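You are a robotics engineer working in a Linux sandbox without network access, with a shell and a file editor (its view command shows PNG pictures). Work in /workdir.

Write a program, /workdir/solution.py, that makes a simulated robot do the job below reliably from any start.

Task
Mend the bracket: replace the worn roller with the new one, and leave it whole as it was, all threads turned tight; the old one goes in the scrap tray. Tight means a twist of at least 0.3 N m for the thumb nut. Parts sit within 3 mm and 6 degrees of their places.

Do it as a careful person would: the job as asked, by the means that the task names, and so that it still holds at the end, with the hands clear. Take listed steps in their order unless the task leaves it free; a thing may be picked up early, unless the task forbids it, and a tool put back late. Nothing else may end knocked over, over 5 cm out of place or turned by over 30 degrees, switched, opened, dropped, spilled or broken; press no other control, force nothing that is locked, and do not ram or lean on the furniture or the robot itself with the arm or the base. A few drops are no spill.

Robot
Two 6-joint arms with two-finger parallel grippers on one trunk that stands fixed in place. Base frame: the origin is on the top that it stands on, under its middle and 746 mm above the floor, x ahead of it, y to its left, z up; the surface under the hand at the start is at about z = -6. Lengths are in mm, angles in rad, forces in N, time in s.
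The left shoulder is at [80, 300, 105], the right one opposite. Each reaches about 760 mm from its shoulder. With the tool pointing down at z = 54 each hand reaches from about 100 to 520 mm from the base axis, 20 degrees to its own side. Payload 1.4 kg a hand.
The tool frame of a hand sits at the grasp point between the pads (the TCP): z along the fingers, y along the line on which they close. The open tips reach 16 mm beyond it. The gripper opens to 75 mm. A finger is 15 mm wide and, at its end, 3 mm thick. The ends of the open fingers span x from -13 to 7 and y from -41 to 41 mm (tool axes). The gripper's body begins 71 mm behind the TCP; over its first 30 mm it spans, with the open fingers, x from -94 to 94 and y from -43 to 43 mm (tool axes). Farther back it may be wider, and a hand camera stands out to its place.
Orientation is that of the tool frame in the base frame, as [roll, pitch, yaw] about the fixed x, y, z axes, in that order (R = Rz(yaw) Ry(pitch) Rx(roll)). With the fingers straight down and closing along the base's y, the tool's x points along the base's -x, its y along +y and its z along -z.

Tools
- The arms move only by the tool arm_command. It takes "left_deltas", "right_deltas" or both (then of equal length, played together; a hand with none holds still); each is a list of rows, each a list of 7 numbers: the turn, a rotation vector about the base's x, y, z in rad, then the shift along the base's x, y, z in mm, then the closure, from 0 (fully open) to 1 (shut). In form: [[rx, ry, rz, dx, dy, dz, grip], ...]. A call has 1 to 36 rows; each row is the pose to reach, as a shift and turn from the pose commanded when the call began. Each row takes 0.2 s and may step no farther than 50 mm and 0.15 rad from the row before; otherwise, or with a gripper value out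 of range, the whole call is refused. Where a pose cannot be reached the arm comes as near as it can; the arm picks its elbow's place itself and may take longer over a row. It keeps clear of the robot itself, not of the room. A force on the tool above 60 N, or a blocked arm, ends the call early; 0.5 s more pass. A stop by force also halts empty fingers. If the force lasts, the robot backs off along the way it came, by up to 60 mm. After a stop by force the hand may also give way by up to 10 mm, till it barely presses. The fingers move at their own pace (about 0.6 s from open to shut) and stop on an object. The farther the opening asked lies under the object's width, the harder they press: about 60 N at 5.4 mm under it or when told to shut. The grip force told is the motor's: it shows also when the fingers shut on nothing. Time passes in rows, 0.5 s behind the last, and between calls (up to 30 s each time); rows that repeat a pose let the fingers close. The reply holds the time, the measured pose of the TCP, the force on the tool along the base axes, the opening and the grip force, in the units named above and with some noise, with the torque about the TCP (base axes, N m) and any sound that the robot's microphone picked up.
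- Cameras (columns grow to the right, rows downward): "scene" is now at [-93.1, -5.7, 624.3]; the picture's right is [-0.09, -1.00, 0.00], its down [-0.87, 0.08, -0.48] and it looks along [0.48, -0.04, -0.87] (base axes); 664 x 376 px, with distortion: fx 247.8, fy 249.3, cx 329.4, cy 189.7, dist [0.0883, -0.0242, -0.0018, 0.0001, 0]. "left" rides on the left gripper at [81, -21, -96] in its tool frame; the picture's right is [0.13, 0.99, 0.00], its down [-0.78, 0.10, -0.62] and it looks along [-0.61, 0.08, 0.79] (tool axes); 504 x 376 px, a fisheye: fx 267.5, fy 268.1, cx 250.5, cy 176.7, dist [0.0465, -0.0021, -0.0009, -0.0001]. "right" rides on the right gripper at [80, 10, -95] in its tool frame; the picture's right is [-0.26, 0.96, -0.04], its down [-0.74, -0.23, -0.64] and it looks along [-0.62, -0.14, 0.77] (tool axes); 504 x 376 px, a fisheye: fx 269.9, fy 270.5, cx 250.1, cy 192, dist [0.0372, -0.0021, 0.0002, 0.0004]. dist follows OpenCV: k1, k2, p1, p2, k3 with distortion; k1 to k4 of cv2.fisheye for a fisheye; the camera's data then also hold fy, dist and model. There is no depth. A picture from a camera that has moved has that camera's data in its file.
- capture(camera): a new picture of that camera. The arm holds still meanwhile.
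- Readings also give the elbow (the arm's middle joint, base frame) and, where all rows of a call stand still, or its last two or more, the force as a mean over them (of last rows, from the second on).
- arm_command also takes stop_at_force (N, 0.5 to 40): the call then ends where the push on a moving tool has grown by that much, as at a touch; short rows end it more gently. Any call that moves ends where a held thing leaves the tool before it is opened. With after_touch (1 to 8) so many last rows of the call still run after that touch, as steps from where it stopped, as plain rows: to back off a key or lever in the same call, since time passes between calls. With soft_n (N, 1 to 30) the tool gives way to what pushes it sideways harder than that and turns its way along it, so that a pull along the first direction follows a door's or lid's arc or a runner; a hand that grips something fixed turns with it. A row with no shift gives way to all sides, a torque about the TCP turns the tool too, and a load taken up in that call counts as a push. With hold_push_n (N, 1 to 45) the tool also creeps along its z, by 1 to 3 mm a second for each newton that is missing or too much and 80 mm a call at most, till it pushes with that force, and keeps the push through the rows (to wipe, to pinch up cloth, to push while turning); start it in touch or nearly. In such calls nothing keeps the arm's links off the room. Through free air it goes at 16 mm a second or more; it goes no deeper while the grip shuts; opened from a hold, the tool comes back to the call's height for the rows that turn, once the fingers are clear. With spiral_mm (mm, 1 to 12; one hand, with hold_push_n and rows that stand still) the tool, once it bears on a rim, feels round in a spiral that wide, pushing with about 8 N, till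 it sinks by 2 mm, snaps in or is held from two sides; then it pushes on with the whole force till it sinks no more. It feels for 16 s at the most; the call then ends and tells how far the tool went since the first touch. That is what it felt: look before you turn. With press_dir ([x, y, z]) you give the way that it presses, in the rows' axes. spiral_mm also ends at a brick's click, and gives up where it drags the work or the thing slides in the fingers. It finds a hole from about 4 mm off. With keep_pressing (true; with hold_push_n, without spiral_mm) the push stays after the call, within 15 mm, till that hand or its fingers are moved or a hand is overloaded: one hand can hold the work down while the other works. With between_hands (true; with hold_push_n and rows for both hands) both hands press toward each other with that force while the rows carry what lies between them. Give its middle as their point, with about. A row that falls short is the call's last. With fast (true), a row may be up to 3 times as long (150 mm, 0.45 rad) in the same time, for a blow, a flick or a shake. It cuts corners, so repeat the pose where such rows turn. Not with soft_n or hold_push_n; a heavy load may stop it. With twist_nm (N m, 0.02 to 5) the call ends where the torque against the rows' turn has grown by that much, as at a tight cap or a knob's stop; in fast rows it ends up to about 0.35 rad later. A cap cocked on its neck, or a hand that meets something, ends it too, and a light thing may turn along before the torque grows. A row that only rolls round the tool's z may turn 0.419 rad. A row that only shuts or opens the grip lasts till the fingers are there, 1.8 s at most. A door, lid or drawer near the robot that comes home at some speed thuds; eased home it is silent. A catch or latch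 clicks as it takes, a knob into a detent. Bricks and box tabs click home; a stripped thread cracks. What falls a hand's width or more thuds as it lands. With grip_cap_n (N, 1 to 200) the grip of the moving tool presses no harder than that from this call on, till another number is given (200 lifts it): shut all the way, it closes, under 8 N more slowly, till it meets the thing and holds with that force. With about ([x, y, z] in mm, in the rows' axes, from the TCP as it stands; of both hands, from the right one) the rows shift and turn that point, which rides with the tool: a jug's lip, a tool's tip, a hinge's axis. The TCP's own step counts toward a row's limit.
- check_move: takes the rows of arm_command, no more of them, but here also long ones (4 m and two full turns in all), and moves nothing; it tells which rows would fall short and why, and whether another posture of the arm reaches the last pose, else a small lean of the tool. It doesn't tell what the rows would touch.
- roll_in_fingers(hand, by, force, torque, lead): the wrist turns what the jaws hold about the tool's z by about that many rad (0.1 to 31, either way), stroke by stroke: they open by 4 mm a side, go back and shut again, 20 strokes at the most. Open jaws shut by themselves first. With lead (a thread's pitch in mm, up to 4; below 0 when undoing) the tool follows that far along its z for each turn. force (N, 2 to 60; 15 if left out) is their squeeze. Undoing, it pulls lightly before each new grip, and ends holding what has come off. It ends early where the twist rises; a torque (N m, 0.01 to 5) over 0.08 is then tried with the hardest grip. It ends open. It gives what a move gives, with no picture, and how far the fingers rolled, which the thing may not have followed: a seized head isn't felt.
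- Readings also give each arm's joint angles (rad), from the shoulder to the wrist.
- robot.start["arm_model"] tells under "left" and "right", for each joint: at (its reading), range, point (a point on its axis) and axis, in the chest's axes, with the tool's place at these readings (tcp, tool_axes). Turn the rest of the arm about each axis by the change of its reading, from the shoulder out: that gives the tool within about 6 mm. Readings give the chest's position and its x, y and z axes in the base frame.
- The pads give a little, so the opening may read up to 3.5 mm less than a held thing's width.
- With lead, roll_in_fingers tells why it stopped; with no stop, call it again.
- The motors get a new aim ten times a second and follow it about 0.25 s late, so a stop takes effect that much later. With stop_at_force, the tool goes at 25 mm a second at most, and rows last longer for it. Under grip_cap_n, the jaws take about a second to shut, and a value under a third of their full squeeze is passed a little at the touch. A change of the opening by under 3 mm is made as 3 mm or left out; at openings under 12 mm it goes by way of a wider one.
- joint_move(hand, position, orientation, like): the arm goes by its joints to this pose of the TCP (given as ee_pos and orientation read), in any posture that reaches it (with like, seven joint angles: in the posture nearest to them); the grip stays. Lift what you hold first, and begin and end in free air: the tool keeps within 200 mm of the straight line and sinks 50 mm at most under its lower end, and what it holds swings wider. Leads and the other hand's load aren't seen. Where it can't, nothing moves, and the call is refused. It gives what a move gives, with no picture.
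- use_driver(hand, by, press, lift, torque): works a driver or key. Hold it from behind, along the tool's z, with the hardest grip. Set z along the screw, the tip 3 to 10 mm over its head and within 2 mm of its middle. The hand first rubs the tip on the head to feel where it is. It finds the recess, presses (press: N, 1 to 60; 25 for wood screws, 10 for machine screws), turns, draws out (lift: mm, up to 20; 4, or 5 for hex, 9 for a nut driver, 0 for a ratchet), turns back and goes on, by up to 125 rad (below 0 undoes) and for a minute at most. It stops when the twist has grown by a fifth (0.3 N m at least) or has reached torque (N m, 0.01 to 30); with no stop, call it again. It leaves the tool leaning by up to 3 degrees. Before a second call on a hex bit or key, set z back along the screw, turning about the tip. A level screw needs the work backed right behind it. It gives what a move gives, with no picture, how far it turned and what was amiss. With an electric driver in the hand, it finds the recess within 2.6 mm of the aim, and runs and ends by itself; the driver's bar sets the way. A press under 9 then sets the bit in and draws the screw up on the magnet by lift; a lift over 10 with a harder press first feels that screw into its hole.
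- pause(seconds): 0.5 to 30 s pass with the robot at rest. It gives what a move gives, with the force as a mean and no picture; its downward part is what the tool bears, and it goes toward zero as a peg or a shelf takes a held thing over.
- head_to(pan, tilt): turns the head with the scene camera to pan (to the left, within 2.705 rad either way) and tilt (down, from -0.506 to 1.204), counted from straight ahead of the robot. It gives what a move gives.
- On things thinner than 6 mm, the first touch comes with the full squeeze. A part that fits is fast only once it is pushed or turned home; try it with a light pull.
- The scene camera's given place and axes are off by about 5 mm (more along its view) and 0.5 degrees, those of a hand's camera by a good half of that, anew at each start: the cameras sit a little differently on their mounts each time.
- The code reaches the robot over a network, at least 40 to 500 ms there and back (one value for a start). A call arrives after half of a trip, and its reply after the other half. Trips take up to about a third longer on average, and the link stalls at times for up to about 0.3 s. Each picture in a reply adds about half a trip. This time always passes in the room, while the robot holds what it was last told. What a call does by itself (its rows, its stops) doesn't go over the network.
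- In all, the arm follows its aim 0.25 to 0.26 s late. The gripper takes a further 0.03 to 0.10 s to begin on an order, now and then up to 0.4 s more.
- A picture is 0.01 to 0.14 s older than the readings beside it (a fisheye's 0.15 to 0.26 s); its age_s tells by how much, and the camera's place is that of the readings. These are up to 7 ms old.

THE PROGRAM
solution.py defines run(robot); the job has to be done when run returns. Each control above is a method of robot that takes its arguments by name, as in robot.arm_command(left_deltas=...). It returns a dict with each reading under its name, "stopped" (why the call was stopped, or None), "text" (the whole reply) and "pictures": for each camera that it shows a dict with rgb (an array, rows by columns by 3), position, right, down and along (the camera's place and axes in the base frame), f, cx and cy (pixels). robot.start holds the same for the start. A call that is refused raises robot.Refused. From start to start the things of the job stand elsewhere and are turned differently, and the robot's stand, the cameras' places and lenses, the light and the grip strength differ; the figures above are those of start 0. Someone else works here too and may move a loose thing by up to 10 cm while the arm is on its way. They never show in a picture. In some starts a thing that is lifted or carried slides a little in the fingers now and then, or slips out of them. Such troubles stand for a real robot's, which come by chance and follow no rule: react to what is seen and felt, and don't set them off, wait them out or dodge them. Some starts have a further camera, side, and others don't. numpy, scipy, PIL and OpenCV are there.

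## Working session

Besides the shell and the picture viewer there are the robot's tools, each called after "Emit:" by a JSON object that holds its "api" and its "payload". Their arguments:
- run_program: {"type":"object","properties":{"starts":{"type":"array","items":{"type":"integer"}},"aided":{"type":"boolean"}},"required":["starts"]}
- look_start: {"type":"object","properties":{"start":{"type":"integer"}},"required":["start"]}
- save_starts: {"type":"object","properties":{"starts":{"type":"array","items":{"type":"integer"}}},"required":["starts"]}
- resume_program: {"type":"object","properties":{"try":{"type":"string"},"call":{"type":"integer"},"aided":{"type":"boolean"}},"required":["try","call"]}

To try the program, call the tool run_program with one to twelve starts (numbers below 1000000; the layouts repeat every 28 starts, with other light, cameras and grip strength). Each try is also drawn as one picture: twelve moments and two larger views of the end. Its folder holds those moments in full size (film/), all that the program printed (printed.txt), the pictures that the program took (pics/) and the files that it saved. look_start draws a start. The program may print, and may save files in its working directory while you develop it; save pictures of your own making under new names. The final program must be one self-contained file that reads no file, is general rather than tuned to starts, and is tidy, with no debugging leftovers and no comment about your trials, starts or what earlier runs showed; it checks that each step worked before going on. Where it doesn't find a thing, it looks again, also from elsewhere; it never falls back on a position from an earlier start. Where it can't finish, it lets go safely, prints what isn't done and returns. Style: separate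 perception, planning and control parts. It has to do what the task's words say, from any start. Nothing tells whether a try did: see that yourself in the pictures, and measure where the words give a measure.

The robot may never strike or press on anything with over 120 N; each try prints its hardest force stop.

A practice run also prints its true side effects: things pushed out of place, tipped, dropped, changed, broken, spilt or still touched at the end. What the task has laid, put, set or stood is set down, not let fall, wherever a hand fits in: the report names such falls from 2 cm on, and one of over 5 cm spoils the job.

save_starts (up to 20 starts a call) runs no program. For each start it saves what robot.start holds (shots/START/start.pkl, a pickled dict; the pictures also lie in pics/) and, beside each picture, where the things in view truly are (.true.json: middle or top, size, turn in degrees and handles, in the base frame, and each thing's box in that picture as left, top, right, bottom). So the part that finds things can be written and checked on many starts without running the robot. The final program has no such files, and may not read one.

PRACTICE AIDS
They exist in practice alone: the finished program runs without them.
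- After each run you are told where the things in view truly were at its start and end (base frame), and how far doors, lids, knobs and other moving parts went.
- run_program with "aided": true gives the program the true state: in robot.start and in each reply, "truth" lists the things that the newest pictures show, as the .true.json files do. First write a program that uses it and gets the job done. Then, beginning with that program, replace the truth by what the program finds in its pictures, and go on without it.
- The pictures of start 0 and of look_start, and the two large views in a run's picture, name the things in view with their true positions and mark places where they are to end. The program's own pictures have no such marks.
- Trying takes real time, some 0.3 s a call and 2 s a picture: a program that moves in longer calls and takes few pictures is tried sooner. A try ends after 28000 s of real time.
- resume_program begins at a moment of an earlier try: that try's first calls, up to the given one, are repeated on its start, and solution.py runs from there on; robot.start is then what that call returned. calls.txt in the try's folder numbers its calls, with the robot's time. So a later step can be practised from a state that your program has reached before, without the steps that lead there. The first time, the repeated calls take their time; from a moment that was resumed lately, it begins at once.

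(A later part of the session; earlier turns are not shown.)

Emit:
{"api": "run_program", "payload": {"starts": [69,102,76,77,78,107,42,55]}}

```text
start 69: the program ran to its end; ended at 1950 s after 1025 calls; force stops 0; side effects: none; picture: runs/018_start69/film.png
truly, at the start (base frame, mm): bracket plate middle [365.0, -240.0, 44.0], turned -142.0 degrees; new roller middle [220.0, -209.0, 3.0], turned -16.0 degrees; roller middle [292.0, -297.0, 26.0], turned -142.0 degrees; axle brace middle [365.0, -240.0, 67.0], turned -142.0 degrees; idler arm middle [406.0, -208.0, 85.0], turned -142.0 degrees; damping bush middle [439.0, -183.0, 81.0], turned -142.0 degrees; damping bush middle [292.0, -297.0, 81.0], turned -142.0 degrees; retaining ring middle [439.0, -183.0, 42.0], turned -142.0 degrees; retaining ring middle [292.0, -297.0, 42.0], turned -142.0 degrees; thumb nut middle [439.0, -183.0, 97.0], turned -32.0 degrees; thumb nut middle [292.0, -297.0, 96.0], turned 175.0 degrees; worn roller middle [439.0, -183.0, 26.0], turned -142.0 degrees; scrap top [542.0, 174.0, -5.0], turned -120.0 degrees; scrap tray middle [542.0, 174.0, 4.0], turned -120.0 degrees; leaflet middle [642.0, -228.0, 134.0], turned -105.0 degrees; drum belt box middle [569.0, -694.0, 31.0], turned -75.0 degrees
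truly, at the end (base frame, mm): bracket plate middle [365.0, -239.0, 44.0], turned -142.0 degrees; new roller middle [438.0, -182.0, 26.0], turned 18.0 degrees; roller middle [292.0, -296.0, 26.0], turned -142.0 degrees; nylon spacer middle [438.0, -183.0, 52.0], turned -160.0 degrees; axle brace middle [365.0, -239.0, 67.0], turned -142.0 degrees; idler arm middle [406.0, -208.0, 85.0], turned -140.0 degrees; damping bush middle [438.0, -182.0, 80.0], turned 175.0 degrees; damping bush middle [292.0, -296.0, 81.0], turned -126.0 degrees; retaining ring middle [438.0, -182.0, 42.0], turned -42.0 degrees; retaining ring middle [291.0, -296.0, 42.0], turned -142.0 degrees; thumb nut middle [438.0, -182.0, 95.0], turned 158.0 degrees; thumb nut middle [291.0, -296.0, 95.0], turned -172.0 degrees; worn roller middle [551.0, 172.0, 6.0], turned -22.0 degrees; scrap top [540.0, 175.0, -5.0], turned -120.0 degrees; scrap tray middle [540.0, 175.0, 4.0], turned -120.0 degrees; leaflet middle [642.0, -228.0, 134.0], turned -105.0 degrees
While trying to fit the bush: the right arm was cut short: out of reach
The roller is replaced and both thumb nuts are tight.
['== step 18 take the hands clear call 1024 t 1946.2 size 0.97']
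real 3349 cpu 78

start 102: the program ran to its end; ended at 1715 s after 1006 calls; force stops 0; side effects: none; picture: runs/018_start102/film.png
truly, at the start (base frame, mm): bracket plate middle [391.0, -235.0, 50.0], turned -61.0 degrees; new roller middle [692.0, -365.0, 8.0], turned -135.0 degrees; roller middle [437.0, -317.0, 32.0], turned -61.0 degrees; nylon spacer middle [344.0, -152.0, 58.0], turned -61.0 degrees; axle brace middle [391.0, -235.0, 74.0], turned -61.0 degrees; idler arm middle [365.0, -189.0, 92.0], turned -61.0 degrees; damping bush middle [344.0, -152.0, 87.0], turned -61.0 degrees; damping bush middle [437.0, -317.0, 87.0], turned -61.0 degrees; retaining ring middle [344.0, -152.0, 48.0], turned -61.0 degrees; retaining ring middle [437.0, -317.0, 48.0], turned -61.0 degrees; thumb nut middle [344.0, -152.0, 102.0], turned 57.0 degrees; thumb nut middle [437.0, -317.0, 103.0], turned -137.0 degrees; worn roller middle [344.0, -152.0, 32.0], turned -61.0 degrees; scrap top [235.0, 182.0, 0.0], turned -36.0 degrees; scrap tray middle [235.0, 182.0, 10.0], turned -36.0 degrees; leaflet middle [541.0, 32.0, 133.0], turned -33.0 degrees
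truly, at the end (base frame, mm): bracket plate middle [393.0, -234.0, 50.0], turned -61.0 degrees; new roller middle [347.0, -151.0, 32.0], turned -106.0 degrees; roller middle [439.0, -316.0, 32.0], turned -61.0 degrees; nylon spacer middle [346.0, -151.0, 58.0], turned -46.0 degrees; nylon spacer middle [439.0, -316.0, 58.0], turned -61.0 degrees; axle brace middle [393.0, -233.0, 74.0], turned -61.0 degrees; idler arm middle [368.0, -188.0, 92.0], turned -61.0 degrees; damping bush middle [346.0, -151.0, 87.0], turned -43.0 degrees; damping bush middle [438.0, -316.0, 87.0], turned -57.0 degrees; retaining ring middle [347.0, -151.0, 48.0], turned -60.0 degrees; retaining ring middle [439.0, -316.0, 48.0], turned -61.0 degrees; thumb nut middle [347.0, -151.0, 102.0], turned -22.0 degrees; thumb nut middle [439.0, -316.0, 102.0], turned 38.0 degrees; worn roller middle [239.0, 182.0, 12.0], turned 24.0 degrees; scrap top [235.0, 182.0, 0.0], turned -36.0 degrees; scrap tray middle [235.0, 182.0, 10.0], turned -36.0 degrees
The roller is replaced and both thumb nuts are tight.
['== step 18 take the hands clear call 1005 t 1711.4 size 0.99']
real 3115 cpu 67

start 76: the program ran to its end; ended at 1382 s after 847 calls; force stops 0; side effects: none; picture: runs/018_start76/film.png
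truly, at the start (base frame, mm): bracket plate middle [416.0, -154.0, 50.0], turned -109.0 degrees; new roller middle [493.0, -460.0, 10.0], turned 112.0 degrees; roller middle [388.0, -237.0, 33.0], turned -109.0 degrees; axle brace middle [416.0, -154.0, 72.0], turned -109.0 degrees; idler arm middle [432.0, -108.0, 89.0], turned -109.0 degrees; damping bush middle [444.0, -70.0, 85.0], turned -109.0 degrees; damping bush middle [388.0, -237.0, 85.0], turned -109.0 degrees; retaining ring middle [444.0, -70.0, 48.0], turned -109.0 degrees; retaining ring middle [388.0, -237.0, 48.0], turned -109.0 degrees; thumb nut middle [444.0, -70.0, 98.0], turned -109.0 degrees; thumb nut middle [388.0, -237.0, 100.0], turned 154.0 degrees; worn roller middle [444.0, -70.0, 33.0], turned -109.0 degrees; scrap top [519.0, 198.0, 3.0], turned -82.0 degrees; scrap tray middle [519.0, 198.0, 14.0], turned -82.0 degrees; leaflet middle [679.0, -181.0, 136.0], turned -90.0 degrees
truly, at the end (base frame, mm): bracket plate middle [416.0, -153.0, 50.0], turned -108.0 degrees; new roller middle [444.0, -70.0, 33.0], turned 164.0 degrees; roller middle [389.0, -238.0, 33.0], turned -106.0 degrees; nylon spacer middle [444.0, -69.0, 57.0], turned -124.0 degrees; axle brace middle [417.0, -153.0, 72.0], turned -109.0 degrees; idler arm middle [432.0, -107.0, 89.0], turned -109.0 degrees; damping bush middle [353.0, -372.0, 3.0], turned 177.0 degrees; damping bush middle [349.0, -237.0, 18.0], turned -70.0 degrees; retaining ring middle [444.0, -69.0, 48.0], turned -160.0 degrees; retaining ring middle [388.0, -237.0, 48.0], turned -108.0 degrees; thumb nut middle [342.0, -323.0, 8.0], turned -104.0 degrees; thumb nut middle [289.0, -310.0, 8.0], turned -84.0 degrees; worn roller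 middle [532.0, 196.0, 15.0], turned 35.0 degrees; scrap top [519.0, 198.0, 3.0], turned -82.0 degrees; scrap tray middle [519.0, 198.0, 14.0], turned -82.0 degrees; leaflet middle [679.0, -181.0, 136.0], turned -90.0 degrees
While trying to take off the thumb nut: the bracket isn't where it was
While trying to take off the thumb nut: the bracket isn't where it was
While trying to fit the bush: the fingers missed the bush
While trying to fit the bush: the fingers missed the bush
While trying to fit the bush: the bush isn't on its seat
While trying to fit the bush: the fingers missed the bush
Not done: fit the bush; fit the bush; fit the thumb nut; fit the thumb nut; take the hands clear
['== step 17 take the hands clear call 845 t 1377.2 size 0.935']
real 2144 cpu 91

start 77: the program ran to its end; ended at 875 s after 503 calls; force stops 0; side effects: none; picture: runs/018_start77/film.png
truly, at the start (base frame, mm): bracket plate middle [375.0, -153.0, 49.0], turned -121.0 degrees; new roller middle [144.0, -389.0, 8.0], turned 128.0 degrees; roller middle [329.0, -230.0, 31.0], turned -121.0 degrees; axle brace middle [375.0, -153.0, 71.0], turned -121.0 degrees; idler arm middle [400.0, -111.0, 88.0], turned -121.0 degrees; damping bush middle [420.0, -76.0, 83.0], turned -121.0 degrees; damping bush middle [329.0, -230.0, 84.0], turned -121.0 degrees; retaining ring middle [420.0, -76.0, 47.0], turned -121.0 degrees; retaining ring middle [329.0, -230.0, 47.0], turned -121.0 degrees; thumb nut middle [420.0, -76.0, 97.0], turned -121.0 degrees; thumb nut middle [329.0, -230.0, 99.0], turned 6.0 degrees; worn roller middle [420.0, -76.0, 31.0], turned -121.0 degrees; scrap top [497.0, 273.0, 1.0], turned -84.0 degrees; scrap tray middle [497.0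, 273.0, 11.0], turned -84.0 degrees; leaflet middle [641.0, -82.0, 129.0], turned -101.0 degrees; drum belt box middle [538.0, -596.0, 26.0], turned -142.0 degrees
truly, at the end (base frame, mm): bracket plate middle [375.0, -153.0, 49.0], turned -121.0 degrees; new roller middle [144.0, -389.0, 8.0], turned 128.0 degrees; roller middle [330.0, -230.0, 31.0], turned -121.0 degrees; nylon spacer middle [381.0, -331.0, 3.0], turned -163.0 degrees; nylon spacer middle [330.0, -230.0, 56.0], turned -121.0 degrees; axle brace middle [308.0, -461.0, 6.0], turned -171.0 degrees; idler arm middle [220.0, -374.0, 13.0], turned 108.0 degrees; damping bush middle [273.0, -365.0, 1.0], turned 158.0 degrees; damping bush middle [334.0, -403.0, 1.0], turned -156.0 degrees; retaining ring middle [225.0, -197.0, 1.0], turned -20.0 degrees; retaining ring middle [330.0, -230.0, 47.0], turned -121.0 degrees; thumb nut middle [334.0, -344.0, 7.0], turned -108.0 degrees; thumb nut middle [273.0, -318.0, 7.0], turned -88.0 degrees; worn roller middle [277.0, 0.0, 8.0], turned -53.0 degrees; scrap top [497.0, 271.0, 1.0], turned -84.0 degrees; scrap tray middle [497.0, 271.0, 11.0], turned -84.0 degrees
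While trying to put the worn roller in the scrap tray: something is in the left hand's way
While trying to put the worn roller in the scrap tray: something is in the left hand's way
While trying to put the worn roller in the scrap tray: something is in the left hand's way
While trying to put the worn roller in the scrap tray: something is in the left hand's way
Not done: put the worn roller in the scrap tray; fit the new roller; fit the retaining ring; fit the spacer; fit the axle brace; fit the idler arm; fit the bush; fit the bush; fit the thumb nut; fit t
While trying to lay down what is held: there is no free place for the worn roller
['== step 11 take the hands clear call 501 t 868.4 size 0.9431']
real 1410 cpu 46

start 78: the program ran to its end; ended at 1966 s after 1062 calls; force stops 0; side effects: none; picture: runs/018_start78/film.png
truly, at the start (base frame, mm): bracket plate middle [339.0, -129.0, 47.0], turned -44.0 degrees; new roller middle [684.0, -276.0, 5.0], turned 130.0 degrees; roller middle [407.0, -194.0, 29.0], turned -44.0 degrees; nylon spacer middle [272.0, -64.0, 55.0], turned -44.0 degrees; nylon spacer middle [407.0, -194.0, 55.0], turned -44.0 degrees; axle brace middle [339.0, -129.0, 71.0], turned -44.0 degrees; idler arm middle [302.0, -93.0, 89.0], turned -44.0 degrees; damping bush middle [272.0, -64.0, 84.0], turned -44.0 degrees; damping bush middle [407.0, -194.0, 84.0], turned -44.0 degrees; retaining ring middle [272.0, -64.0, 45.0], turned -44.0 degrees; retaining ring middle [407.0, -194.0, 45.0], turned -44.0 degrees; thumb nut middle [272.0, -64.0, 99.0], turned 61.0 degrees; thumb nut middle [407.0, -194.0, 99.0], turned -44.0 degrees; worn roller middle [272.0, -64.0, 29.0], turned -44.0 degrees; scrap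 top [285.0, 239.0, -3.0], turned -58.0 degrees; scrap tray middle [285.0, 239.0, 7.0], turned -58.0 degrees
truly, at the end (base frame, mm): bracket plate middle [339.0, -130.0, 47.0], turned -44.0 degrees; new roller middle [272.0, -64.0, 29.0], turned -156.0 degrees; roller middle [407.0, -195.0, 29.0], turned -44.0 degrees; nylon spacer middle [272.0, -64.0, 55.0], turned -44.0 degrees; nylon spacer middle [407.0, -195.0, 55.0], turned -44.0 degrees; axle brace middle [340.0, -130.0, 71.0], turned -44.0 degrees; idler arm middle [303.0, -95.0, 89.0], turned -44.0 degrees; damping bush middle [271.0, -64.0, 84.0], turned -36.0 degrees; damping bush middle [406.0, -195.0, 84.0], turned -77.0 degrees; retaining ring middle [272.0, -64.0, 45.0], turned -23.0 degrees; retaining ring middle [407.0, -195.0, 45.0], turned -44.0 degrees; thumb nut middle [272.0, -64.0, 98.0], turned -64.0 degrees; thumb nut middle [407.0, -195.0, 99.0], turned 5.0 degrees; worn roller middle [290.0, 239.0, 9.0], turned 44.0 degrees; scrap top [285.0, 239.0, -3.0], turned -58.0 degrees; scrap tray middle [285.0, 239.0, 7.0], turned -58.0 degrees
While trying to fit the idler arm: the idler arm slipped out of the fingers
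The roller is replaced and both thumb nuts are tight.
['== step 18 take the hands clear call 1061 t 1961.1 size 0.99']
real 3488 cpu 71

start 107: the program ran to its end; ended at 2181 s after 1318 calls; force stops 0; side effects: none; picture: runs/018_start107/film.png
truly, at the start (base frame, mm): bracket plate middle [415.0, 70.0, 50.0], turned -110.0 degrees; new roller middle [554.0, -207.0, 9.0], turned -25.0 degrees; roller middle [382.0, -16.0, 32.0], turned -110.0 degrees; nylon spacer middle [447.0, 157.0, 58.0], turned -110.0 degrees; nylon spacer middle [382.0, -16.0, 58.0], turned -110.0 degrees; axle brace middle [415.0, 70.0, 73.0], turned -110.0 degrees; idler arm middle [432.0, 118.0, 90.0], turned -110.0 degrees; damping bush middle [447.0, 157.0, 86.0], turned -110.0 degrees; damping bush middle [382.0, -16.0, 86.0], turned -110.0 degrees; retaining ring middle [447.0, 157.0, 48.0], turned -110.0 degrees; retaining ring middle [382.0, -16.0, 48.0], turned -110.0 degrees; thumb nut middle [447.0, 157.0, 100.0], turned -110.0 degrees; thumb nut middle [382.0, -16.0, 103.0], turned -73.0 degrees; worn roller middle [447.0, 157.0, 32.0], turned -110.0 degrees; scrap top [426.0, 345.0, 1.0], turned -80.0 degrees; scrap tray middle [426.0, 345.0, 11.0], turned -80.0 degrees
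truly, at the end (base frame, mm): bracket plate middle [415.0, 70.0, 50.0], turned -111.0 degrees; new roller middle [448.0, 156.0, 32.0], turned 116.0 degrees; roller middle [382.0, -16.0, 32.0], turned -111.0 degrees; nylon spacer middle [447.0, 156.0, 58.0], turned -139.0 degrees; nylon spacer middle [382.0, -16.0, 58.0], turned -111.0 degrees; axle brace middle [414.0, 69.0, 73.0], turned -111.0 degrees; idler arm middle [433.0, 116.0, 90.0], turned -111.0 degrees; damping bush middle [447.0, 155.0, 86.0], turned -128.0 degrees; damping bush middle [382.0, -17.0, 86.0], turned -112.0 degrees; retaining ring middle [447.0, 156.0, 48.0], turned -84.0 degrees; retaining ring middle [382.0, -16.0, 48.0], turned -111.0 degrees; thumb nut middle [447.0, 156.0, 100.0], turned -72.0 degrees; thumb nut middle [382.0, -16.0, 100.0], turned -149.0 degrees; worn roller middle [437.0, 347.0, 13.0], turned -83.0 degrees; scrap top [426.0, 345.0, 1.0], turned -80.0 degrees; scrap tray middle [426.0, 345.0, 11.0], turned -80.0 degrees
While trying to take off the bush: the bush slipped out of the fingers
While trying to fit the bush: the bush can't be found
While trying to fit the bush: the bush can't be found
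The roller is replaced and both thumb nuts are tight.
['== step 18 take the hands clear call 1317 t 2176.9 size 0.96']
real 3509 cpu 103

start 42: the program ran to its end; ended at 1689 s after 996 calls; force stops 0; side effects: none; picture: runs/018_start42/film.png
truly, at the start (base frame, mm): bracket plate middle [419.0, -121.0, 43.0], turned -51.0 degrees; new roller middle [299.0, -294.0, 4.0], turned 73.0 degrees; roller middle [474.0, -190.0, 26.0], turned -51.0 degrees; nylon spacer middle [364.0, -52.0, 51.0], turned -51.0 degrees; nylon spacer middle [474.0, -190.0, 51.0], turned -51.0 degrees; axle brace middle [419.0, -121.0, 65.0], turned -51.0 degrees; idler arm middle [389.0, -84.0, 82.0], turned -51.0 degrees; damping bush middle [364.0, -52.0, 77.0], turned -51.0 degrees; damping bush middle [474.0, -190.0, 78.0], turned -51.0 degrees; retaining ring middle [364.0, -52.0, 41.0], turned -51.0 degrees; retaining ring middle [474.0, -190.0, 41.0], turned -51.0 degrees; thumb nut middle [364.0, -52.0, 91.0], turned -51.0 degrees; thumb nut middle [474.0, -190.0, 93.0], turned 116.0 degrees; worn roller middle [364.0, -52.0, 26.0], turned -51.0 degrees; scrap top [277.0, 208.0, -3.0], turned -72.0 degrees; scrap tray middle [277.0, 208.0, 6.0], turned -72.0 degrees
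truly, at the end (base frame, mm): bracket plate middle [419.0, -122.0, 43.0], turned -51.0 degrees; new roller middle [365.0, -53.0, 26.0], turned 110.0 degrees; roller middle [474.0, -191.0, 26.0], turned -51.0 degrees; nylon spacer middle [365.0, -54.0, 51.0], turned -69.0 degrees; nylon spacer middle [474.0, -191.0, 51.0], turned -51.0 degrees; axle brace middle [419.0, -122.0, 65.0], turned -51.0 degrees; idler arm middle [389.0, -84.0, 82.0], turned -51.0 degrees; damping bush middle [364.0, -54.0, 77.0], turned -101.0 degrees; damping bush middle [474.0, -190.0, 78.0], turned -53.0 degrees; retaining ring middle [364.0, -53.0, 41.0], turned 95.0 degrees; retaining ring middle [474.0, -191.0, 41.0], turned -51.0 degrees; thumb nut middle [364.0, -53.0, 91.0], turned -93.0 degrees; thumb nut middle [474.0, -191.0, 91.0], turned -2.0 degrees; worn roller middle [282.0, 208.0, 8.0], turned 38.0 degrees; scrap top [277.0, 208.0, -3.0], turned -72.0 degrees; scrap tray middle [277.0, 208.0, 6.0], turned -72.0 degrees
While trying to take off the thumb nut: the plate can't be held down
While trying to take off the thumb nut: the plate can't be held down
The roller is replaced and both thumb nuts are tight.
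['== step 18 take the hands clear call 995 t 1684.8 size 0.926']
real 2916 cpu 78

start 55: the program ran to its end; ended at 1768 s after 1072 calls; force stops 0; side effects: none; picture: runs/018_start55/film.png
truly, at the start (base frame, mm): bracket plate middle [414.0, -67.0, 43.0], turned -58.0 degrees; new roller middle [412.0, -454.0, 2.0], turned 32.0 degrees; roller middle [462.0, -145.0, 25.0], turned -58.0 degrees; nylon spacer middle [366.0, 11.0, 51.0], turned -58.0 degrees; nylon spacer middle [462.0, -145.0, 51.0], turned -58.0 degrees; axle brace middle [414.0, -67.0, 66.0], turned -58.0 degrees; idler arm middle [388.0, -24.0, 84.0], turned -58.0 degrees; damping bush middle [366.0, 11.0, 79.0], turned -58.0 degrees; damping bush middle [462.0, -145.0, 79.0], turned -58.0 degrees; retaining ring middle [366.0, 11.0, 41.0], turned -58.0 degrees; retaining ring middle [462.0, -145.0, 41.0], turned -58.0 degrees; thumb nut middle [366.0, 11.0, 94.0], turned 139.0 degrees; thumb nut middle [462.0, -145.0, 94.0], turned -148.0 degrees; worn roller middle [366.0, 11.0, 25.0], turned -58.0 degrees; scrap top [467.0, 175.0, -5.0], turned -70.0 degrees; scrap tray middle [467.0, 175.0, 5.0], turned -70.0 degrees
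truly, at the end (base frame, mm): bracket plate middle [414.0, -66.0, 43.0], turned -59.0 degrees; new roller middle [366.0, 12.0, 25.0], turned 102.0 degrees; roller middle [462.0, -144.0, 25.0], turned -59.0 degrees; nylon spacer middle [366.0, 11.0, 51.0], turned -78.0 degrees; nylon spacer middle [462.0, -144.0, 51.0], turned -58.0 degrees; axle brace middle [414.0, -66.0, 66.0], turned -58.0 degrees; idler arm middle [388.0, -24.0, 83.0], turned -59.0 degrees; damping bush middle [366.0, 11.0, 79.0], turned -61.0 degrees; damping bush middle [462.0, -145.0, 79.0], turned -76.0 degrees; retaining ring middle [366.0, 12.0, 41.0], turned 79.0 degrees; retaining ring middle [462.0, -144.0, 41.0], turned -59.0 degrees; thumb nut middle [366.0, 12.0, 93.0], turned -38.0 degrees; thumb nut middle [462.0, -144.0, 93.0], turned -118.0 degrees; worn roller middle [473.0, 174.0, 6.0], turned 31.0 degrees; scrap top [467.0, 175.0, -5.0], turned -70.0 degrees; scrap tray middle [467.0, 175.0, 5.0], turned -70.0 degrees
While trying to take off the bush: the fingers missed the bush
While trying to fit the axle brace: the axle brace isn't on its seat
While trying to fit the bush: the right arm was cut short: out of reach
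While trying to fit the bush: the right arm was cut short: out of reach
The roller is replaced and both thumb nuts are tight.
['== step 18 take the hands clear call 1071 t 1763.1 size 0.97']
real 2935 cpu 68
```

```bash
cd /workdir && cat src/g_scene.py src/h_plan.py
```

```text
# ======================================================================================
# Perception: where the things are
# ======================================================================================

UNSEATED = 0.01  # the rise of a part that is at its seat but not known to be home


class Part:
    """One part. It is held by an arm, on its post at some rise over its seat, lying at a pose, or lost."""

    def __init__(self, name, kind, post=0.0, rise=0.0):
        self.name, self.kind, self.post, self.rise = name, kind, post, rise
        self.pose = self.holder = self.grip = self.first_grip = self.grip_doubt = None
        self.decoys = []

    @property
    def seated(self):
        return self.rise == 0 and not self.holder


class Scene:
    """What is known of the bracket, its parts, the tray and the table, and the looking that updates it."""

    def __init__(self, robot, calibration, arms):
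        self.robot, self.calibration, self.arms = robot, calibration, arms
        self.parts = {(kind, post): Part(name, kind, post) for post in (-POST_X, POST_X) for name, kind in (
            ("retaining ring", RING), ("spacer", SPACER), ("bush", BUSH), ("thumb nut", NUT))}
        self.parts[BRACE, 0] = Part("axle brace", BRACE)
        self.parts[IDLER, 0] = Part("idler arm", IDLER)
        self.tray, self.bracket_found = None, False
        self.bare = np.zeros(GRID.shape[:2], bool)
        self.fixed_cameras = [name for name in robot.start["pictures"] if name not in calibration.chains]
        for arm in arms:
            mount, quality = find_mount(robot.start["pictures"][arm.side], arm.stated_mount, arm.opening)
            calibration.mounts[arm.side] = mount if quality > 0.5 else arm.stated_mount

    @property
    def size(self):
        return self.calibration.size

    def on_bracket(self, x, z, y=0.0):
        return self.calibration.bracket @ pose_of(np.array([x, y, z]) * self.size)

    def seat(self, part):
        return self.on_bracket(part.post, SEATS[part.kind])

    def pose(self, part):
        if part.holder:
            return part.holder.tool @ part.grip
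        return part.pose if part.rise is None else raised(self.seat(part), part.rise)

    def bracket_model(self, but=None):
        parts = [part for part in self.parts.values() if part.seated and part is not but]
        return [(PLATE, self.calibration.bracket)] + [(part.kind.solids, self.seat(part)) for part in parts]

    def loose_model(self, but=None, held=True):
        parts = [part for part in self.parts.values() if part is not but and not part.seated
                 and (held if part.holder else self.pose(part) is not None)]
        return [(part.kind.solids, self.pose(part)) for part in parts] + [(TRAY, self.tray)] * (self.tray is not None)

    def over_plate(self, point):
        return (np.abs(apply(inv(self.calibration.bracket), point)[:2]) < PLATE[0].core * self.size).all()

    def photo(self, arm, picture=None):
        picture = picture or arm.picture()
        photo = Photo(picture, self.calibration.camera(arm.side, arm.angles))
        for corners in hand_pieces(arm.opening):
            photo.block(apply(arm.tool, corners), 3)
        for other in self.arms:
            if other is not arm:
                photo.block_balls(*other.balls())
        return photo

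    def fixed_photos(self, pictures=None):
        for name in self.fixed_cameras:
            picture = (pictures or self.robot.capture(camera=name)["pictures"])[name]
            photo = Photo(picture, raised(stated_pose(picture), TABLE_UNDER_BASE))
            for arm in self.arms:
                photo.block_balls(*arm.balls())
            yield photo

    def find_bracket(self, photo, guesses=None, doubt=spread(5, 5, 15, 0.01, 0.01, 0.03)):
        """Looks for the bracket near some guesses, or for the whole of it anywhere in a photo."""
        best, found = 0.62, None
        back = inv(self.calibration.bracket)
        for guess in guesses or bracket_guesses(photo):
            model = [(solids, guess @ back @ pose) for solids, pose in self.bracket_model()]
            match = photo.match(model, self.size, doubt, good=0.7)
            if match.quality > best and match.count > 150:
                pose = guess @ nudge(match.offset)
                best, found = match.quality, flat_pose(*photo.on_level(photo.pixels(pose[:3, 3]), 0)[:2], yaw_of(pose))
        if found is not None:
            self.calibration.place_bracket(found)
            self.bracket_found = True
        return found is not None

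    def follow_bracket(self, photo):
        guesses = [self.calibration.bracket @ flat_pose(0, 0, yaw) for yaw in (0, -0.3, 0.3, -0.6, 0.6)]
        return self.find_bracket(photo, guesses, spread(45, 45, 8, 0.01, 0.01, 0.1))

    def look_at_bracket(self, arm, shifts=(1, 10, 50)):
        """Corrects the calibration by a picture of the bracket, which may have shifted. None if it isn't seen."""
        calibration, picture = self.calibration, arm.picture()
        photo = self.photo(arm, picture)
        sensitivity = calibration.sensitivity(arm.side, arm.angles)

        def doubt(shift):
            return sensitivity @ calibration.doubt @ sensitivity.T + spread(shift, shift, 0, 0, 0, shift / 200)

        def surprise(shift):
            return match.offset @ np.linalg.solve(doubt(shift), match.offset) + np.linalg.slogdet(doubt(shift))[1]
        for shift in shifts:
            match = photo.match(self.bracket_model(), self.size, doubt(shift), self.loose_model(), good=0.75)
            if match.count > 60 and match.quality > 0.6:
                calibration.loosen("bracket", min(shifts, key=surprise) * np.array([1, 1, 1 / 200]))
                calibration.learn(sensitivity, match)
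                return self.photo(arm, picture)
        return None

    def name_rollers(self, photos):
        """Tells the worn roller from the sound one, whose tyre is blue, and adds them and the new one."""
        blueness = {}
        for post in (-POST_X, POST_X):
            middle, samples = self.on_bracket(post, SEATS[ROLLER] + ROLLER.height / 2)[:3, 3], []
            for photo in photos:
                ways = [along(bearing(photo.camera[:3, 3] - middle) + a) for a in np.linspace(-0.9, 0.9, 15)]
                points = middle + np.array(ways) * self.size * ROLLER.width / 2
                points = points[photo.unhidden(points, self.bracket_model(), self.size)]
                samples += list(np.log(photo.pick(photo.rgb, photo.pixels(points)) + 12) @ BLUE)
            blueness[post] = np.median(samples) if samples else np.nan
        if not abs(blueness[POST_X] - blueness[-POST_X]) > 0.3:
            raise Trouble("the worn roller can't be told from the sound one")
        post = min(blueness, key=blueness.get)
        self.parts[ROLLER, -post] = Part("sound roller", ROLLER, -post)
        self.parts[ROLLER, post] = Part("new roller", ROLLER, post, rise=None)
        self.parts[WORN_ROLLER, post] = Part("worn roller", WORN_ROLLER, post)
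        return post

    def chart_table(self, photo):
        """Adds the bare table top that a photo shows to the chart, and passes the photo on."""
        if self.bracket_found:
            beside = (np.abs(apply(inv(self.calibration.bracket), GRID)[..., :2]) - PLATE[0].core).max(-1)
            self.bare |= Overhead(photo, 0).plain((self.bare | (beside < 80)) & (beside > 10), 0.011) & (beside > 0)
        return photo

    def room(self):
        """For each cell, its distance from places that aren't known to be free of tall things; negative in them."""
        known = gap_to(self.bracket_model()[:1] + self.loose_model(held=False), self.size, GRID) < 25
        unknown = ndimage.binary_opening(~(self.bare | known), iterations=7)
        return ndimage.distance_transform_edt(~unknown, CELL) - ndimage.distance_transform_edt(unknown, CELL)

    def is_free(self, kind, pose, photo):
        """Whether the table is still bare where a part is to lie. If not, the chart loses that place."""
        under = gap_to([(kind.solids, pose)], self.size, GRID) < 8
        points = GRID[under][photo.unhidden(GRID[under], self.bracket_model() + self.loose_model(), self.size, margin=7)]
        free = (~at_cells(Overhead(photo, 0).plain(self.bare, 0.024), points)).sum() < 12
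        self.bare &= free | ~under
        return free

    def spot(self, part, photo):
        """Looks for a loose part in a photo, first where it lay last, and notes its pose."""
        kind, others = part.kind, self.bracket_model() + self.loose_model(but=part)

        def fit(guess, sideways, height, turn):
            doubt = spread(sideways, sideways, *((height, 0.002, 0.002, 1e-4) if kind.is_round else (2, 0.01, 0.01, turn)))
            match = photo.match([(kind.solids, guess)], self.size, doubt, others, good=0.85)
            pose = guess @ nudge(match.offset)
            return match.quality * (match.count > 0.9 * kind.width), flat_pose(*pose[:2, 3], yaw_of(pose), pose[2, 3])

        fits = [(0, None)] if part.pose is None else [fit(part.pose, 4, 0.5, 0.03)]
        if fits[0][0] < 0.72:
            room = self.room()
            for blob in Overhead(photo, kind.height / 2).blobs(kind.colour, kind.width):
                pixel = photo.pixels(blob.middle + UP * kind.height / 2)
                level = PLATE_TOP * self.size * self.over_plate(photo.on_level(pixel, PLATE_TOP + kind.height / 2))
                middle = photo.on_level(pixel, level + kind.height / 2)
                if photo.unhidden(middle[None], others, self.size)[0] and at_cells(room, middle) > -45 and \
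                        all(norm(middle - decoy) > 25 for decoy in part.decoys):
                    for yaw in blob.yaw + np.array([0] if kind.is_round else [0, np.pi]):
                        guess = flat_pose(*middle[:2], yaw, level) @ flat_pose(*-kind.solids[0].at * self.size)
                        fits.append(fit(guess, 5 if kind.is_round else 12, 1, 0.08))
        quality, pose = max(fits, key=score_of)
        if quality > 0.65:
            part.pose = pose
        return quality > 0.65

    def spot_tray(self, photo):
        tray = find_tray(photo)
        self.tray = self.tray if tray is None else tray
        return tray is not None

    def gauge(self, part, photo):
        """Measures how a held part sits in the fingers. Tells whether it was seen there."""
        model = [([solid.untinted() for solid in part.kind.solids], self.pose(part))]
        loose = spread(3, 0.5, 3, 0.01, 0.04, 1e-4 if part.kind.is_round else 0.015)
        match = photo.match(model, self.size, loose, good=0.85)
        if match.quality < 0.55:
            return False
        expected = six_of(inv(part.grip) @ part.first_grip)
        surprise = match.offset - expected
        if surprise @ np.linalg.solve(part.grip_doubt + inv(match.information + inv(loose)), surprise) > 30:
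            part.first_grip = part.grip = part.grip @ nudge(match.offset)
        else:
            firmness = inv(part.grip_doubt)
            part.grip = part.grip @ nudge(np.linalg.solve(match.information + firmness, match.pull + firmness @ expected))
        return True

    def height_over_seat(self, part, photo, guess=0.0):
        """How far a part that is on its post stands above its seat; None if it isn't seen there."""
        model = [(part.kind.solids, raised(self.seat(part), guess))]
        others = self.bracket_model(but=part)
        match = photo.match(model, self.size, spread(0.4, 0.4, 4, 0.005, 0.005, 0.005), others)
        return guess + match.offset[2] if match.quality > 0.55 else None


# ======================================================================================
# Planning
# ======================================================================================

POINTING_DOWN = np.diag([-1.0, 1.0, -1.0, 1.0])
TO_TIPS = pose_of((0, 0, TIP))
HOVER = POST_TOP + 6  # the height of a part's underside when it is lined up with its post
CARRY = 130.0  # the height at which anything passes over the bracket
PRESS_OPENING = 14.0
DRAWN_IN = 190.0  # how far from its foot a hand swings where little room is known
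SMALL_LEANS = (0.0, 0.08, 0.16, 0.24, 0.32, 0.4, 0.48, -0.12)
ALL_LEANS = SMALL_LEANS + (-0.3, 0.6, 0.7, 0.8)


def hand_pose(tips, heading, lean=0.0):
    """The tool's pose with its fingertips at a point, facing a heading, the fingers tipped ahead by lean."""
    return flat_pose(tips[0], tips[1], heading, tips[2]) @ pose_of(turn=(0, -lean, 0)) @ POINTING_DOWN @ inv(TO_TIPS)


def tips_of(tool):
    return tool[:3, 3] + TIP * tool[:3, 2]


def heading_of(tool):
    return bearing(np.cross(tool[:3, 1], UP))


def drawn_in(arm, outward, radius=DRAWN_IN):
    """A pose high over the table and near the arm's foot, swung away from the other arm by an angle."""
    swing = outward * np.sign(arm.foot[1])
    return hand_pose(arm.foot + along(swing) * radius + UP * 180, swing)


def gap_between(balls, others):
    return (cdist(balls[0], others[0]) - balls[1][:, None] - others[1]).min()


def hand_balls(opening, mount):
    """Centres and radii of balls that fill the fingers, the gripper's body and its camera, in the tool frame."""
    balls = [(*mount[:3, 3] - 8 * mount[:3, 2], 24), (40, 0, -110, 22), (-44, 0, -135, 36), (-44, 0, -180, 40)]
    balls += [(x, y, -92, 21) for x in (-73, -44, -13) for y in (-28, 0, 28)]
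    for z in (14, 7, -2, -12, -25, -40, -58):
        rear, front, inner, outer = (np.interp(-z, -FINGER[:, 4], column) for column in FINGER.T[:4])
        radius = max(2, (outer - inner) / 2)
        balls += [(x, side * (opening / 2 + outer - radius), z, radius)
                  for x in np.linspace(rear + radius, front - radius, 4) for side in (1, -1)]
    return np.array(balls)[:, :3], np.array(balls)[:, 3]


class Planner:
    """Chooses grasps, places to lay parts aside and a way to hold the plate down.

    A grasp is the tool's pose in the part's frame.
    """

    def __init__(self, scene):
        self.scene = scene

    def worker_and_helper(self):
        posts = [self.scene.on_bracket(x, 0)[:3, 3] for x in (-POST_X, POST_X)]
        return sorted(self.scene.arms, key=lambda arm: max(norm(post - arm.foot) for post in posts))

    def bracket_views(self, arm):
        """Hand poses that show the bracket from several sides and with the wrist at several angles."""
        facing = bearing(self.scene.on_bracket(0, 0)[:3, 3] - arm.foot)
        for x, height, roll in ((0, 145, 0), (70, 150, -0.8), (60, 138, 0.7), (-70, 150, 1.1), (-80, 138, -0.6)):
            way = self.scene.on_bracket(x, 0)[:3, 3] - arm.foot
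            beyond = max(0, norm(way) - 420)
            tips = arm.foot + way * np.clip(norm(way), 200, 420) / norm(way) + UP * height
            yield hand_pose(tips, facing + roll / (1 + beyond / 80), min(0.45, beyond / 300))

    def has_room(self, arm, outward, radius):
        """Whether the table is known to be free of tall things under the hand, at these swings and out to a radius."""
        points = [tips_of(drawn_in(arm, swing, far)) for swing in outward for far in range(200, int(radius) + 120, 20)]
        return at_cells(self.scene.room(), np.array(points)).min() > 0

    def swing_radius(self, arm):
        return next((radius for radius in (290, 240) if self.has_room(arm, np.linspace(-1.1, 0, 23), radius)), DRAWN_IN)

    def table_views(self, arm, radius):
        for outward in (-1.2, -0.4, 0.4, 1.2) if radius == DRAWN_IN else (0.7, 0.0, -0.7):
            if (radius == DRAWN_IN and outward < 1) or outward == 0 or self.has_room(arm, [outward], radius):
                yield drawn_in(arm, outward, radius)

    def clearance(self, arm, tool, opening, but=None):
        """How far the hand stays from the table and the things on it."""
        centres, radii = hand_balls(opening, self.scene.calibration.mounts[arm.side])
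        centres = apply(tool, centres)
        model = self.scene.bracket_model(but) + self.scene.loose_model(but, held=False)
        gaps = np.minimum(gap_to(model, self.scene.size, centres), np.where(radii > 10, centres[:, 2], 1000))
        return (gaps - radii).min()

    def grasp_of(self, kind, turn, lean):
        return hand_pose(kind.grip_point * self.scene.size + UP * 3 * abs(lean), turn, lean)

    @staticmethod
    def rolls(limit=1.8):
        return sorted(np.linspace(-limit, limit, 13), key=abs)

    def turns(self, arm, kind, pose):
        """The headings, in a part's frame, from which it can be gripped."""
        if kind.is_round:
            return bearing(pose[:3, 3] - arm.foot) - yaw_of(pose) + np.array(self.rolls())
        return [np.pi, 0.0]

    def setting(self, arm, kind, grasp, pose, limit=1.8):
        """The pose, turned if the part is round, in which the arm best holds it there; and its misfit."""
        options = [pose]
        if kind.is_round:
            yaw = bearing(pose[:3, 3] - arm.foot) - heading_of(grasp)
            options = [flat_pose(*pose[:2, 3], yaw + roll, pose[2, 3]) for roll in self.rolls(limit)]
        best = (pose, np.inf)
        for option in options:
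            best = min(best, (option, arm.misfit(option @ grasp)), key=lambda pair: pair[1])
            if best[1] == 0:
                break
        return best

    def post_grasp(self, arm, part):
        """A grasp with which a part can be drawn straight up off its post."""
        seat, hover = self.scene.seat(part), self.scene.on_bracket(part.post, HOVER)
        grasps = [self.grasp_of(part.kind, turn, lean) for lean in SMALL_LEANS
                  for turn in self.turns(arm, part.kind, seat)[:7]]
        return min(grasps, key=lambda grasp: arm.misfit(hover @ grasp) + arm.misfit(seat @ grasp))

    def table_grasp(self, arm, part, leans, onward=None):
        """A free grasp on a loose part that also lets the arm hold it level at the onward pose, or None."""
        kind, opening = part.kind, min(FULL_OPENING, part.kind.width + 14)
        room = self.scene.room()
        options = []
        for lean in leans:
            for rank, turn in enumerate(self.turns(arm, kind, part.pose)):
                grasp = self.grasp_of(kind, turn, lean)
                if rank == 0 or not kind.is_round:
                    misfit = 0 if onward is None else self.setting(arm, kind, grasp, onward, 1.0)[1]
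                tool = part.pose @ grasp
                crowding = max(0, 30 - at_cells(room, apply(tool, (-94, 0, -90))))
                clearance = self.clearance(arm, tool, opening, part)
                if misfit < 0.15 and clearance > 1:
                    options.append((20 * misfit + abs(lean) + rank / 40 + crowding / 100 + 1 / min(clearance, 12), grasp))
        for _, grasp in sorted(options, key=score_of):
            if arm.misfit(part.pose @ grasp) == 0 and arm.may_go(raised(part.pose @ grasp, 40), part.pose @ grasp):
                return grasp
        return None

    def ways_to_turn(self, arm, nut):
        """Costs, pairs of a lean and of how far the hand rolls to either side, and the poses that these take."""
        seat, hover = self.scene.seat(nut), self.scene.on_bracket(nut.post, HOVER)
        facing = bearing(hover[:3, 3] - arm.foot) - yaw_of(hover)
        for sweep in (1.6, 1.3, 1.0, 0.7):
            options = []
            for lean in SMALL_LEANS:
                grasps = [self.grasp_of(NUT, facing + roll, lean) for roll in np.linspace(-sweep, sweep, 7)]
                cost = 800 * max(arm.misfit(hover @ grasp) for grasp in grasps) + 60 * abs(lean) + 40 / sweep
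                options.append((cost, (lean, sweep), [pose @ grasp for grasp in grasps for pose in (hover, seat)]))
            yield min(options, key=score_of)

    def ways_to_pull(self, arm, part):
        """Costs, grasps with which to pull a part off, and the poses that these take."""
        seat, hover = self.scene.seat(part), self.scene.on_bracket(part.post, HOVER)
        for turn in self.turns(arm, part.kind, seat):
            grasps = [self.grasp_of(part.kind, turn, lean) for lean in SMALL_LEANS[:-1]]
            misfit, grasp = min(((arm.misfit(hover @ grasp), grasp) for grasp in grasps), key=score_of)
            yield 300 * misfit, grasp, [raised(seat, rise) @ grasp for rise in (75, 50, 25, 0)]

    def parking(self, arm, part, taker, shunned=None):
        """A free place on the table for a held part, from where the taker can pick it up again."""
        scene, kind, grasp = self.scene, part.kind, inv(part.grip)
        bare, room = ndimage.distance_transform_edt(ndimage.binary_closing(scene.bare), CELL), scene.room()
        model = scene.bracket_model()[:1] + scene.loose_model(held=False)
        free = np.minimum(bare + 8, gap_to(model, scene.size, GRID))
        spots = GRID[::4, ::4][free[::4, ::4] > 22 + kind.width / 2]
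        for hand in (arm, taker):
            way = spots - hand.foot
            spots = spots[(np.abs(norm(way, axis=1) - 315) < 125) & (way[:, 0] > 0)]
        costs = norm(spots - scene.on_bracket(part.post, 0)[:3, 3], axis=1) / 2
        costs += sum(2 * np.maximum(0, norm(spots - hand.foot, axis=1) - 300) for hand in (arm, taker))
        costs += 3 * np.maximum(0, 60 - at_cells(room, spots))
        if shunned is not None:
            costs -= norm(spots - shunned.foot, axis=1).clip(0, 650)
        for spot in spots[np.argsort(costs)]:
            for roll in self.rolls(1.5)[:5 if kind.is_round else None]:
                yaw = bearing(spot - arm.foot) + roll - heading_of(grasp)
                pose = flat_pose(*spot[:2], yaw) @ flat_pose(-kind.grip_point[0] * scene.size, 0)
                tool = pose @ grasp
                if at_cells(free, apply(pose, kind.footprint * scene.size)).min() > 22 and \
                        at_cells(room, apply(tool, (-94, 0, -90))) > 10 and \
                        self.clearance(arm, tool, kind.width + 14, part) > 14 and \
                        arm.misfit(tool) == 0 and arm.may_go(raised(tool, 40), tool):
                    return pose
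        raise Trouble(f"there is no free place for the {part.name}")

    def presses(self, arm, part):
        """Costs, poses in which the fingertips hold the plate down for work on a part, and their balls."""
        scene, room = self.scene, self.scene.room()
        obstacles = [(POSTS, scene.calibration.bracket)] + scene.bracket_model()[1:] + scene.loose_model()
        fingers = np.vstack(hand_pieces(PRESS_OPENING)[1:])
        hand, widths = hand_balls(PRESS_OPENING, scene.calibration.mounts[arm.side])
        places = {138: 0, 48: 8, 10: 11} if part.kind is RING else dict.fromkeys((138, 48, -48, -138), 0)
        for x, y, veer, lean, roll in itertools.product(places, (-44, -34, 0, 34, 44), (-0.5, 0, 0.5),
                                                        (0.3, 0.5, 0.7, 0.85, 1.0), (-1.5, -0.8, 0, 0.8, 1.5)):
            point = scene.on_bracket(x * np.sign(part.post), PLATE_TOP, y)[:3, 3]
            tool = hand_pose(point, bearing(point - arm.foot) + veer, lean) @ flat_pose(0, 0, roll)
            tool = pose_of(point - min(apply(tool, fingers), key=lambda corner: corner[2])) @ tool
            centres = apply(tool, hand)
            over_plate = np.where(widths > 10, centres[:, 2] - point[2], 1000)
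            clearance = (np.minimum(gap_to(obstacles, scene.size, centres), over_plate) - widths).min()
            if clearance > 5 and arm.misfit(tool) == 0:
                centres, radii = arm.balls(tool, PRESS_OPENING)
                crowding = (radii - at_cells(room, centres))[norm(centres - point, axis=1) < 250].max()
                cost = places[x] + abs(y) / 8 + 10 * abs(veer) + 3 * abs(roll) + 25 * lean
                yield cost + max(0, crowding) / 3 + 2 * max(0, 14 - clearance), tool, (centres, radii)

    def holds(self, worker, helper, part):
        """Ways to work on a part, best first, each with the worker's rest and poses and the helper's press."""
        def balls(arm, tools, opening=FULL_OPENING):
            return [np.concatenate(column) for column in zip(*(arm.balls(tool, opening) for tool in tools))]

        @functools.cache
        def route(number, outward):
            rest, tools = drawn_in(worker, outward), ways[number][2]
            return balls(worker, [tool for end in (0, -1) for tool in worker.arc(rest, worker.overhead(tools[end]))[::2]])
        ways = list((self.ways_to_turn if part.kind is NUT else self.ways_to_pull)(worker, part))
        presses, options = list(self.presses(helper, part)), []
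        for number, (cost, _, tools) in enumerate(ways):
            at_work = balls(worker, tools)
            gaps = [gap_between(at_work, pressing) for _, _, pressing in presses]
            options += [(cost + more + max(0, 30 - gap), number, press, pressing)
                        for gap, (more, press, pressing) in zip(gaps, presses) if gap > 8]
        for _, number, press, pressing in sorted(options, key=score_of):
            for outward in (0.0, 0.4, 0.8):
                rest = drawn_in(worker, outward)
                if gap_between(route(number, outward), pressing) > 8 and gap_between(
                        worker.balls(rest), balls(helper, [raised(press, CARRY), raised(press, CARRY / 2)])) > 30:
                    yield ways[number][1], rest, ways[number][2], press
                    break
```

```bash
cd /workdir && cat tools/tr.sh; cat tools/rec.py; grep -n "==\|While\|rouble" runs/018_start77/trace.txt | tail -20
```

```text
#!/bin/bash
# tr.sh run from to : compact trace between call numbers
awk -v a=${2:-0} -v b=${3:-99999} '{n=($1=="#")?$2:$1; if (n+0>0) cur=n+0; if ((cur>=a&&cur<=b)) print}' /workdir/runs/$1/trace.txt | sed -E 's/ +/ /g; s/\[ /[/g; s/ \]/]/g; s/ play//; s/<(attempt|remove|install)//g; s/_m<//; s/look_at_bracket<look_at_bracket/bracket/; s/ err \[[^]]*\]/'"${ERR:+&}"'/' | cut -c1-${W:-190}


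# ---- development only: records every call, traces, checkpoints
import pickle as _pickle, time as _time, traceback as _tb, sys as _sys
class _Rec:
    def __init__(s,robot): s._r=robot; s.start=robot.start; s.Refused=robot.Refused; s.log=[]; s.truth=robot.start.get('truth'); s.n=0; s.views=[]; s.t=0
    def __getattr__(s,name):
        def call(**kw):
            t=_time.time(); s.n+=1; r=getattr(s._r,name)(**kw); q=dict(r); s.truth=r.get('truth',s.truth); s.t=r.get('time',s.t)
            q['pictures']={k:{**p,'rgb':cv2.imencode('.png',p['rgb'])[1]} for k,p in r.get('pictures',{}).items()}
            for p in r.get('pictures',{}).values(): p['n']=s.n
            s.log.append((name,kw,q,_time.time()-t,s.n))
            ex=[l[:230] for l in r['text'].split('\n') if not l.startswith(('left_','right_','time','chest','head','taken','stops so far','every row is in')) and 'joints allow' not in l]
            if ex: print('   #',s.n,name,ex)
            return r
        return call
_G=globals(); _J=[None]; _R=[None]
class _P(_pickle.Pickler):
    def persistent_id(s,o):
        if isinstance(o,_Rec): return 'robot'
        if isinstance(o,(Kind,type)):
            for k,v in _G.items():
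                if v is o and (isinstance(o,Kind) or o.__module__==Kind.__module__): return k
class _U(_pickle.Unpickler):
    def persistent_load(s,k): return _R[0] if k=='robot' else _G[k]
def _st(a):
    sc=_J[0].scene; B=inv(sc.calibration.bracket); T=B@a.tool; e=six_of(inv(a.goal@TO_TIPS)@a.tool@TO_TIPS)*[1,1,1,1e3,1e3,1e3]
    t=f"{a.side[0]} tips {(tips_of(T)/sc.size).round(1)} err {e.round(1)} F {a.force} Tz {a.torque[2]} o {a.opening}"
    if a.load: P=B@sc.pose(a.load); t+=f" part {(apply(P,[(x*sc.size,0,0) for x in a.load.kind.holes])/sc.size).round(1).ravel()}"
    return t
def _trace(cls,name,after):
    f=getattr(cls,name)
    def g(*a,**k):
        r=f(*a,**k); t=after(r,*a,**k)
        if t: print(f' {_R[0].n} {name}',t)
        return r
    setattr(cls,name,g)
def _caller():
    f=_sys._getframe(); out=[]
    while f and len(out)<3:
        if f.f_code.co_name not in('g','<lambda>','_caller','follow','<genexpr>'): out.append(f.f_code.co_name)
        f=f.f_back
    return '<'.join(out)
_pi=Photo.__init__
def _init(s,picture,camera): _pi(s,picture,camera); s.n=picture.get('n',0)
Photo.__init__=_init
def _m(m,ph,model,size,doubt,others=(),good=1):
    mo=model[0][1]@nudge(m.offset)@inv(model[0][1])
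    _R[0].views.append(dict(n=ph.n,tag=_caller(),camera=ph.camera,pose=mo@model[0][1],size=size,pts=ph.edges([(q,mo@p) for q,p in model],size,others)[0],blocked=np.packbits(ph.blocked)))
    return f"[{_caller()}] n={m.count} q={m.quality:.2f} {(m.offset*[1,1,1,57,57,57]).round(1)}"
_trace(Photo,'match',_m)
_trace(Arm,'play',lambda r,a,*x,**k:f'[{_caller()}] '+_st(a))
_trace(Scene,'gauge',lambda r,s,part,ph:f'{r} '+_st(part.holder))
_trace(Scene,'spot',lambda r,s,part,ph,**k:f'{part.name} {r} '+(str(part.pose[:3,3].round(1)) if r else ''))
_at=Job.attempt; _K=[-1]
def _attempt(s,words,action):
    _J[0]=s; R=_R[0]
    if _K[0]<RESUME[1] if RESUME else False: _K[0]+=1; return True
    if STOP is not None and _K[0]>=STOP: raise SystemExit
    print(f'== step {_K[0]} {words} call {R.n} t {R.t} size {s.scene.size:.4f} bracket',s.scene.calibration.state[-3:]*[1,1,57.3]); _P(open(f'state{_K[0]}.pkl','wb')).dump((R.n,R.start,s.__dict__)); _K[0]+=1
    return _at(s,words,action)
Job.attempt=_attempt
_ji=Job.__init__
def _jinit(s,robot):
    if not RESUME: return _ji(s,robot)
    robot.n,robot.start,d=_U(open(f'/workdir/runs/{RESUME[0]}/state{RESUME[1]}.pkl','rb')).load(); _ji(s,robot); s.__dict__.update(d); s.arms[0].other,s.arms[1].other=s.arms[::-1]
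Job.__init__=_jinit
_run=run
def run(robot):
    np.set_printoptions(precision=2,suppress=True,linewidth=250)
    R=_R[0]=_Rec(robot); t=_time.time(); out=_sys.stdout; _sys.stdout=open('trace.txt','w',buffering=1)
    try: _run(R)
    except SystemExit: pass
    except Exception: print('CRASH',_tb.format_exc().replace('\n','\nCRASH '))
    finally:
        _sys.stdout=out; L=open('trace.txt').read().split('\n')
        print('\n'.join(l[:200] for l in L if l and not l.startswith((' ','==')))[-900:]); print([l[:60] for l in L if l.startswith('==')][-1:])
        _pickle.dump((R.start,R.log),open('log.pkl','wb')); _pickle.dump(R.views,open('views.pkl','wb')); print('real',round(_time.time()-t),'cpu',round(_time.process_time()))
Arm.sounds=""
Handler.holding=False
1:== step -1 find the things call 0 t 0 size 0.9600 bracket [0. 0. 0.]
25:== step 0 take off the thumb nut call 23 t 39.2 size 0.9397 bracket [ 373.83 -149.81 -120.51]
145:== step 1 take off the thumb nut call 144 t 278.6 size 0.9416 bracket [ 377.47 -151.94 -121.01]
230:== step 2 take off the bush call 230 t 454.1 size 0.9428 bracket [ 377.79 -152.21 -120.7 ]
253:== step 3 take off the bush call 252 t 486.3 size 0.9423 bracket [ 378.49 -151.56 -120.58]
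274:== step 4 take off the idler arm call 272 t 514.0 size 0.9425 bracket [ 377.51 -151.62 -120.51]
296:== step 5 take off the axle brace call 293 t 547.2 size 0.9425 bracket [ 377.85 -151.89 -120.67]
319:== step 6 take off the spacer call 315 t 580.1 size 0.9425 bracket [ 378.47 -152.51 -120.67]
344:== step 7 take off the retaining ring call 341 t 621.9 size 0.9426 bracket [ 378.13 -151.66 -120.68]
388:== step 8 put the worn roller in the scrap tray call 384 t 699.7 size 0.9430 bracket [ 377.77 -151.6  -120.49]
438:While trying to put the worn roller in the scrap tray: something is in the left hand's way
448:While trying to put the worn roller in the scrap tray: something is in the left hand's way
459:While trying to put the worn roller in the scrap tray: something is in the left hand's way
470:While trying to put the worn roller in the scrap tray: something is in the left hand's way
472:== step 9 lay down what is held call 461 t 810.4 size 0.9431 bracket [ 378.22 -152.19 -120.51]
473:== step 10 lay down what is held call 461 t 810.4 size 0.9431 bracket [ 378.22 -152.19 -120.51]
479:While trying to lay down what is held: there is no free place for the worn roller
497:== step 11 take the hands clear call 501 t 868.4 size 0.9431 bracket [ 378.22 -152.19 -120.51]
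```

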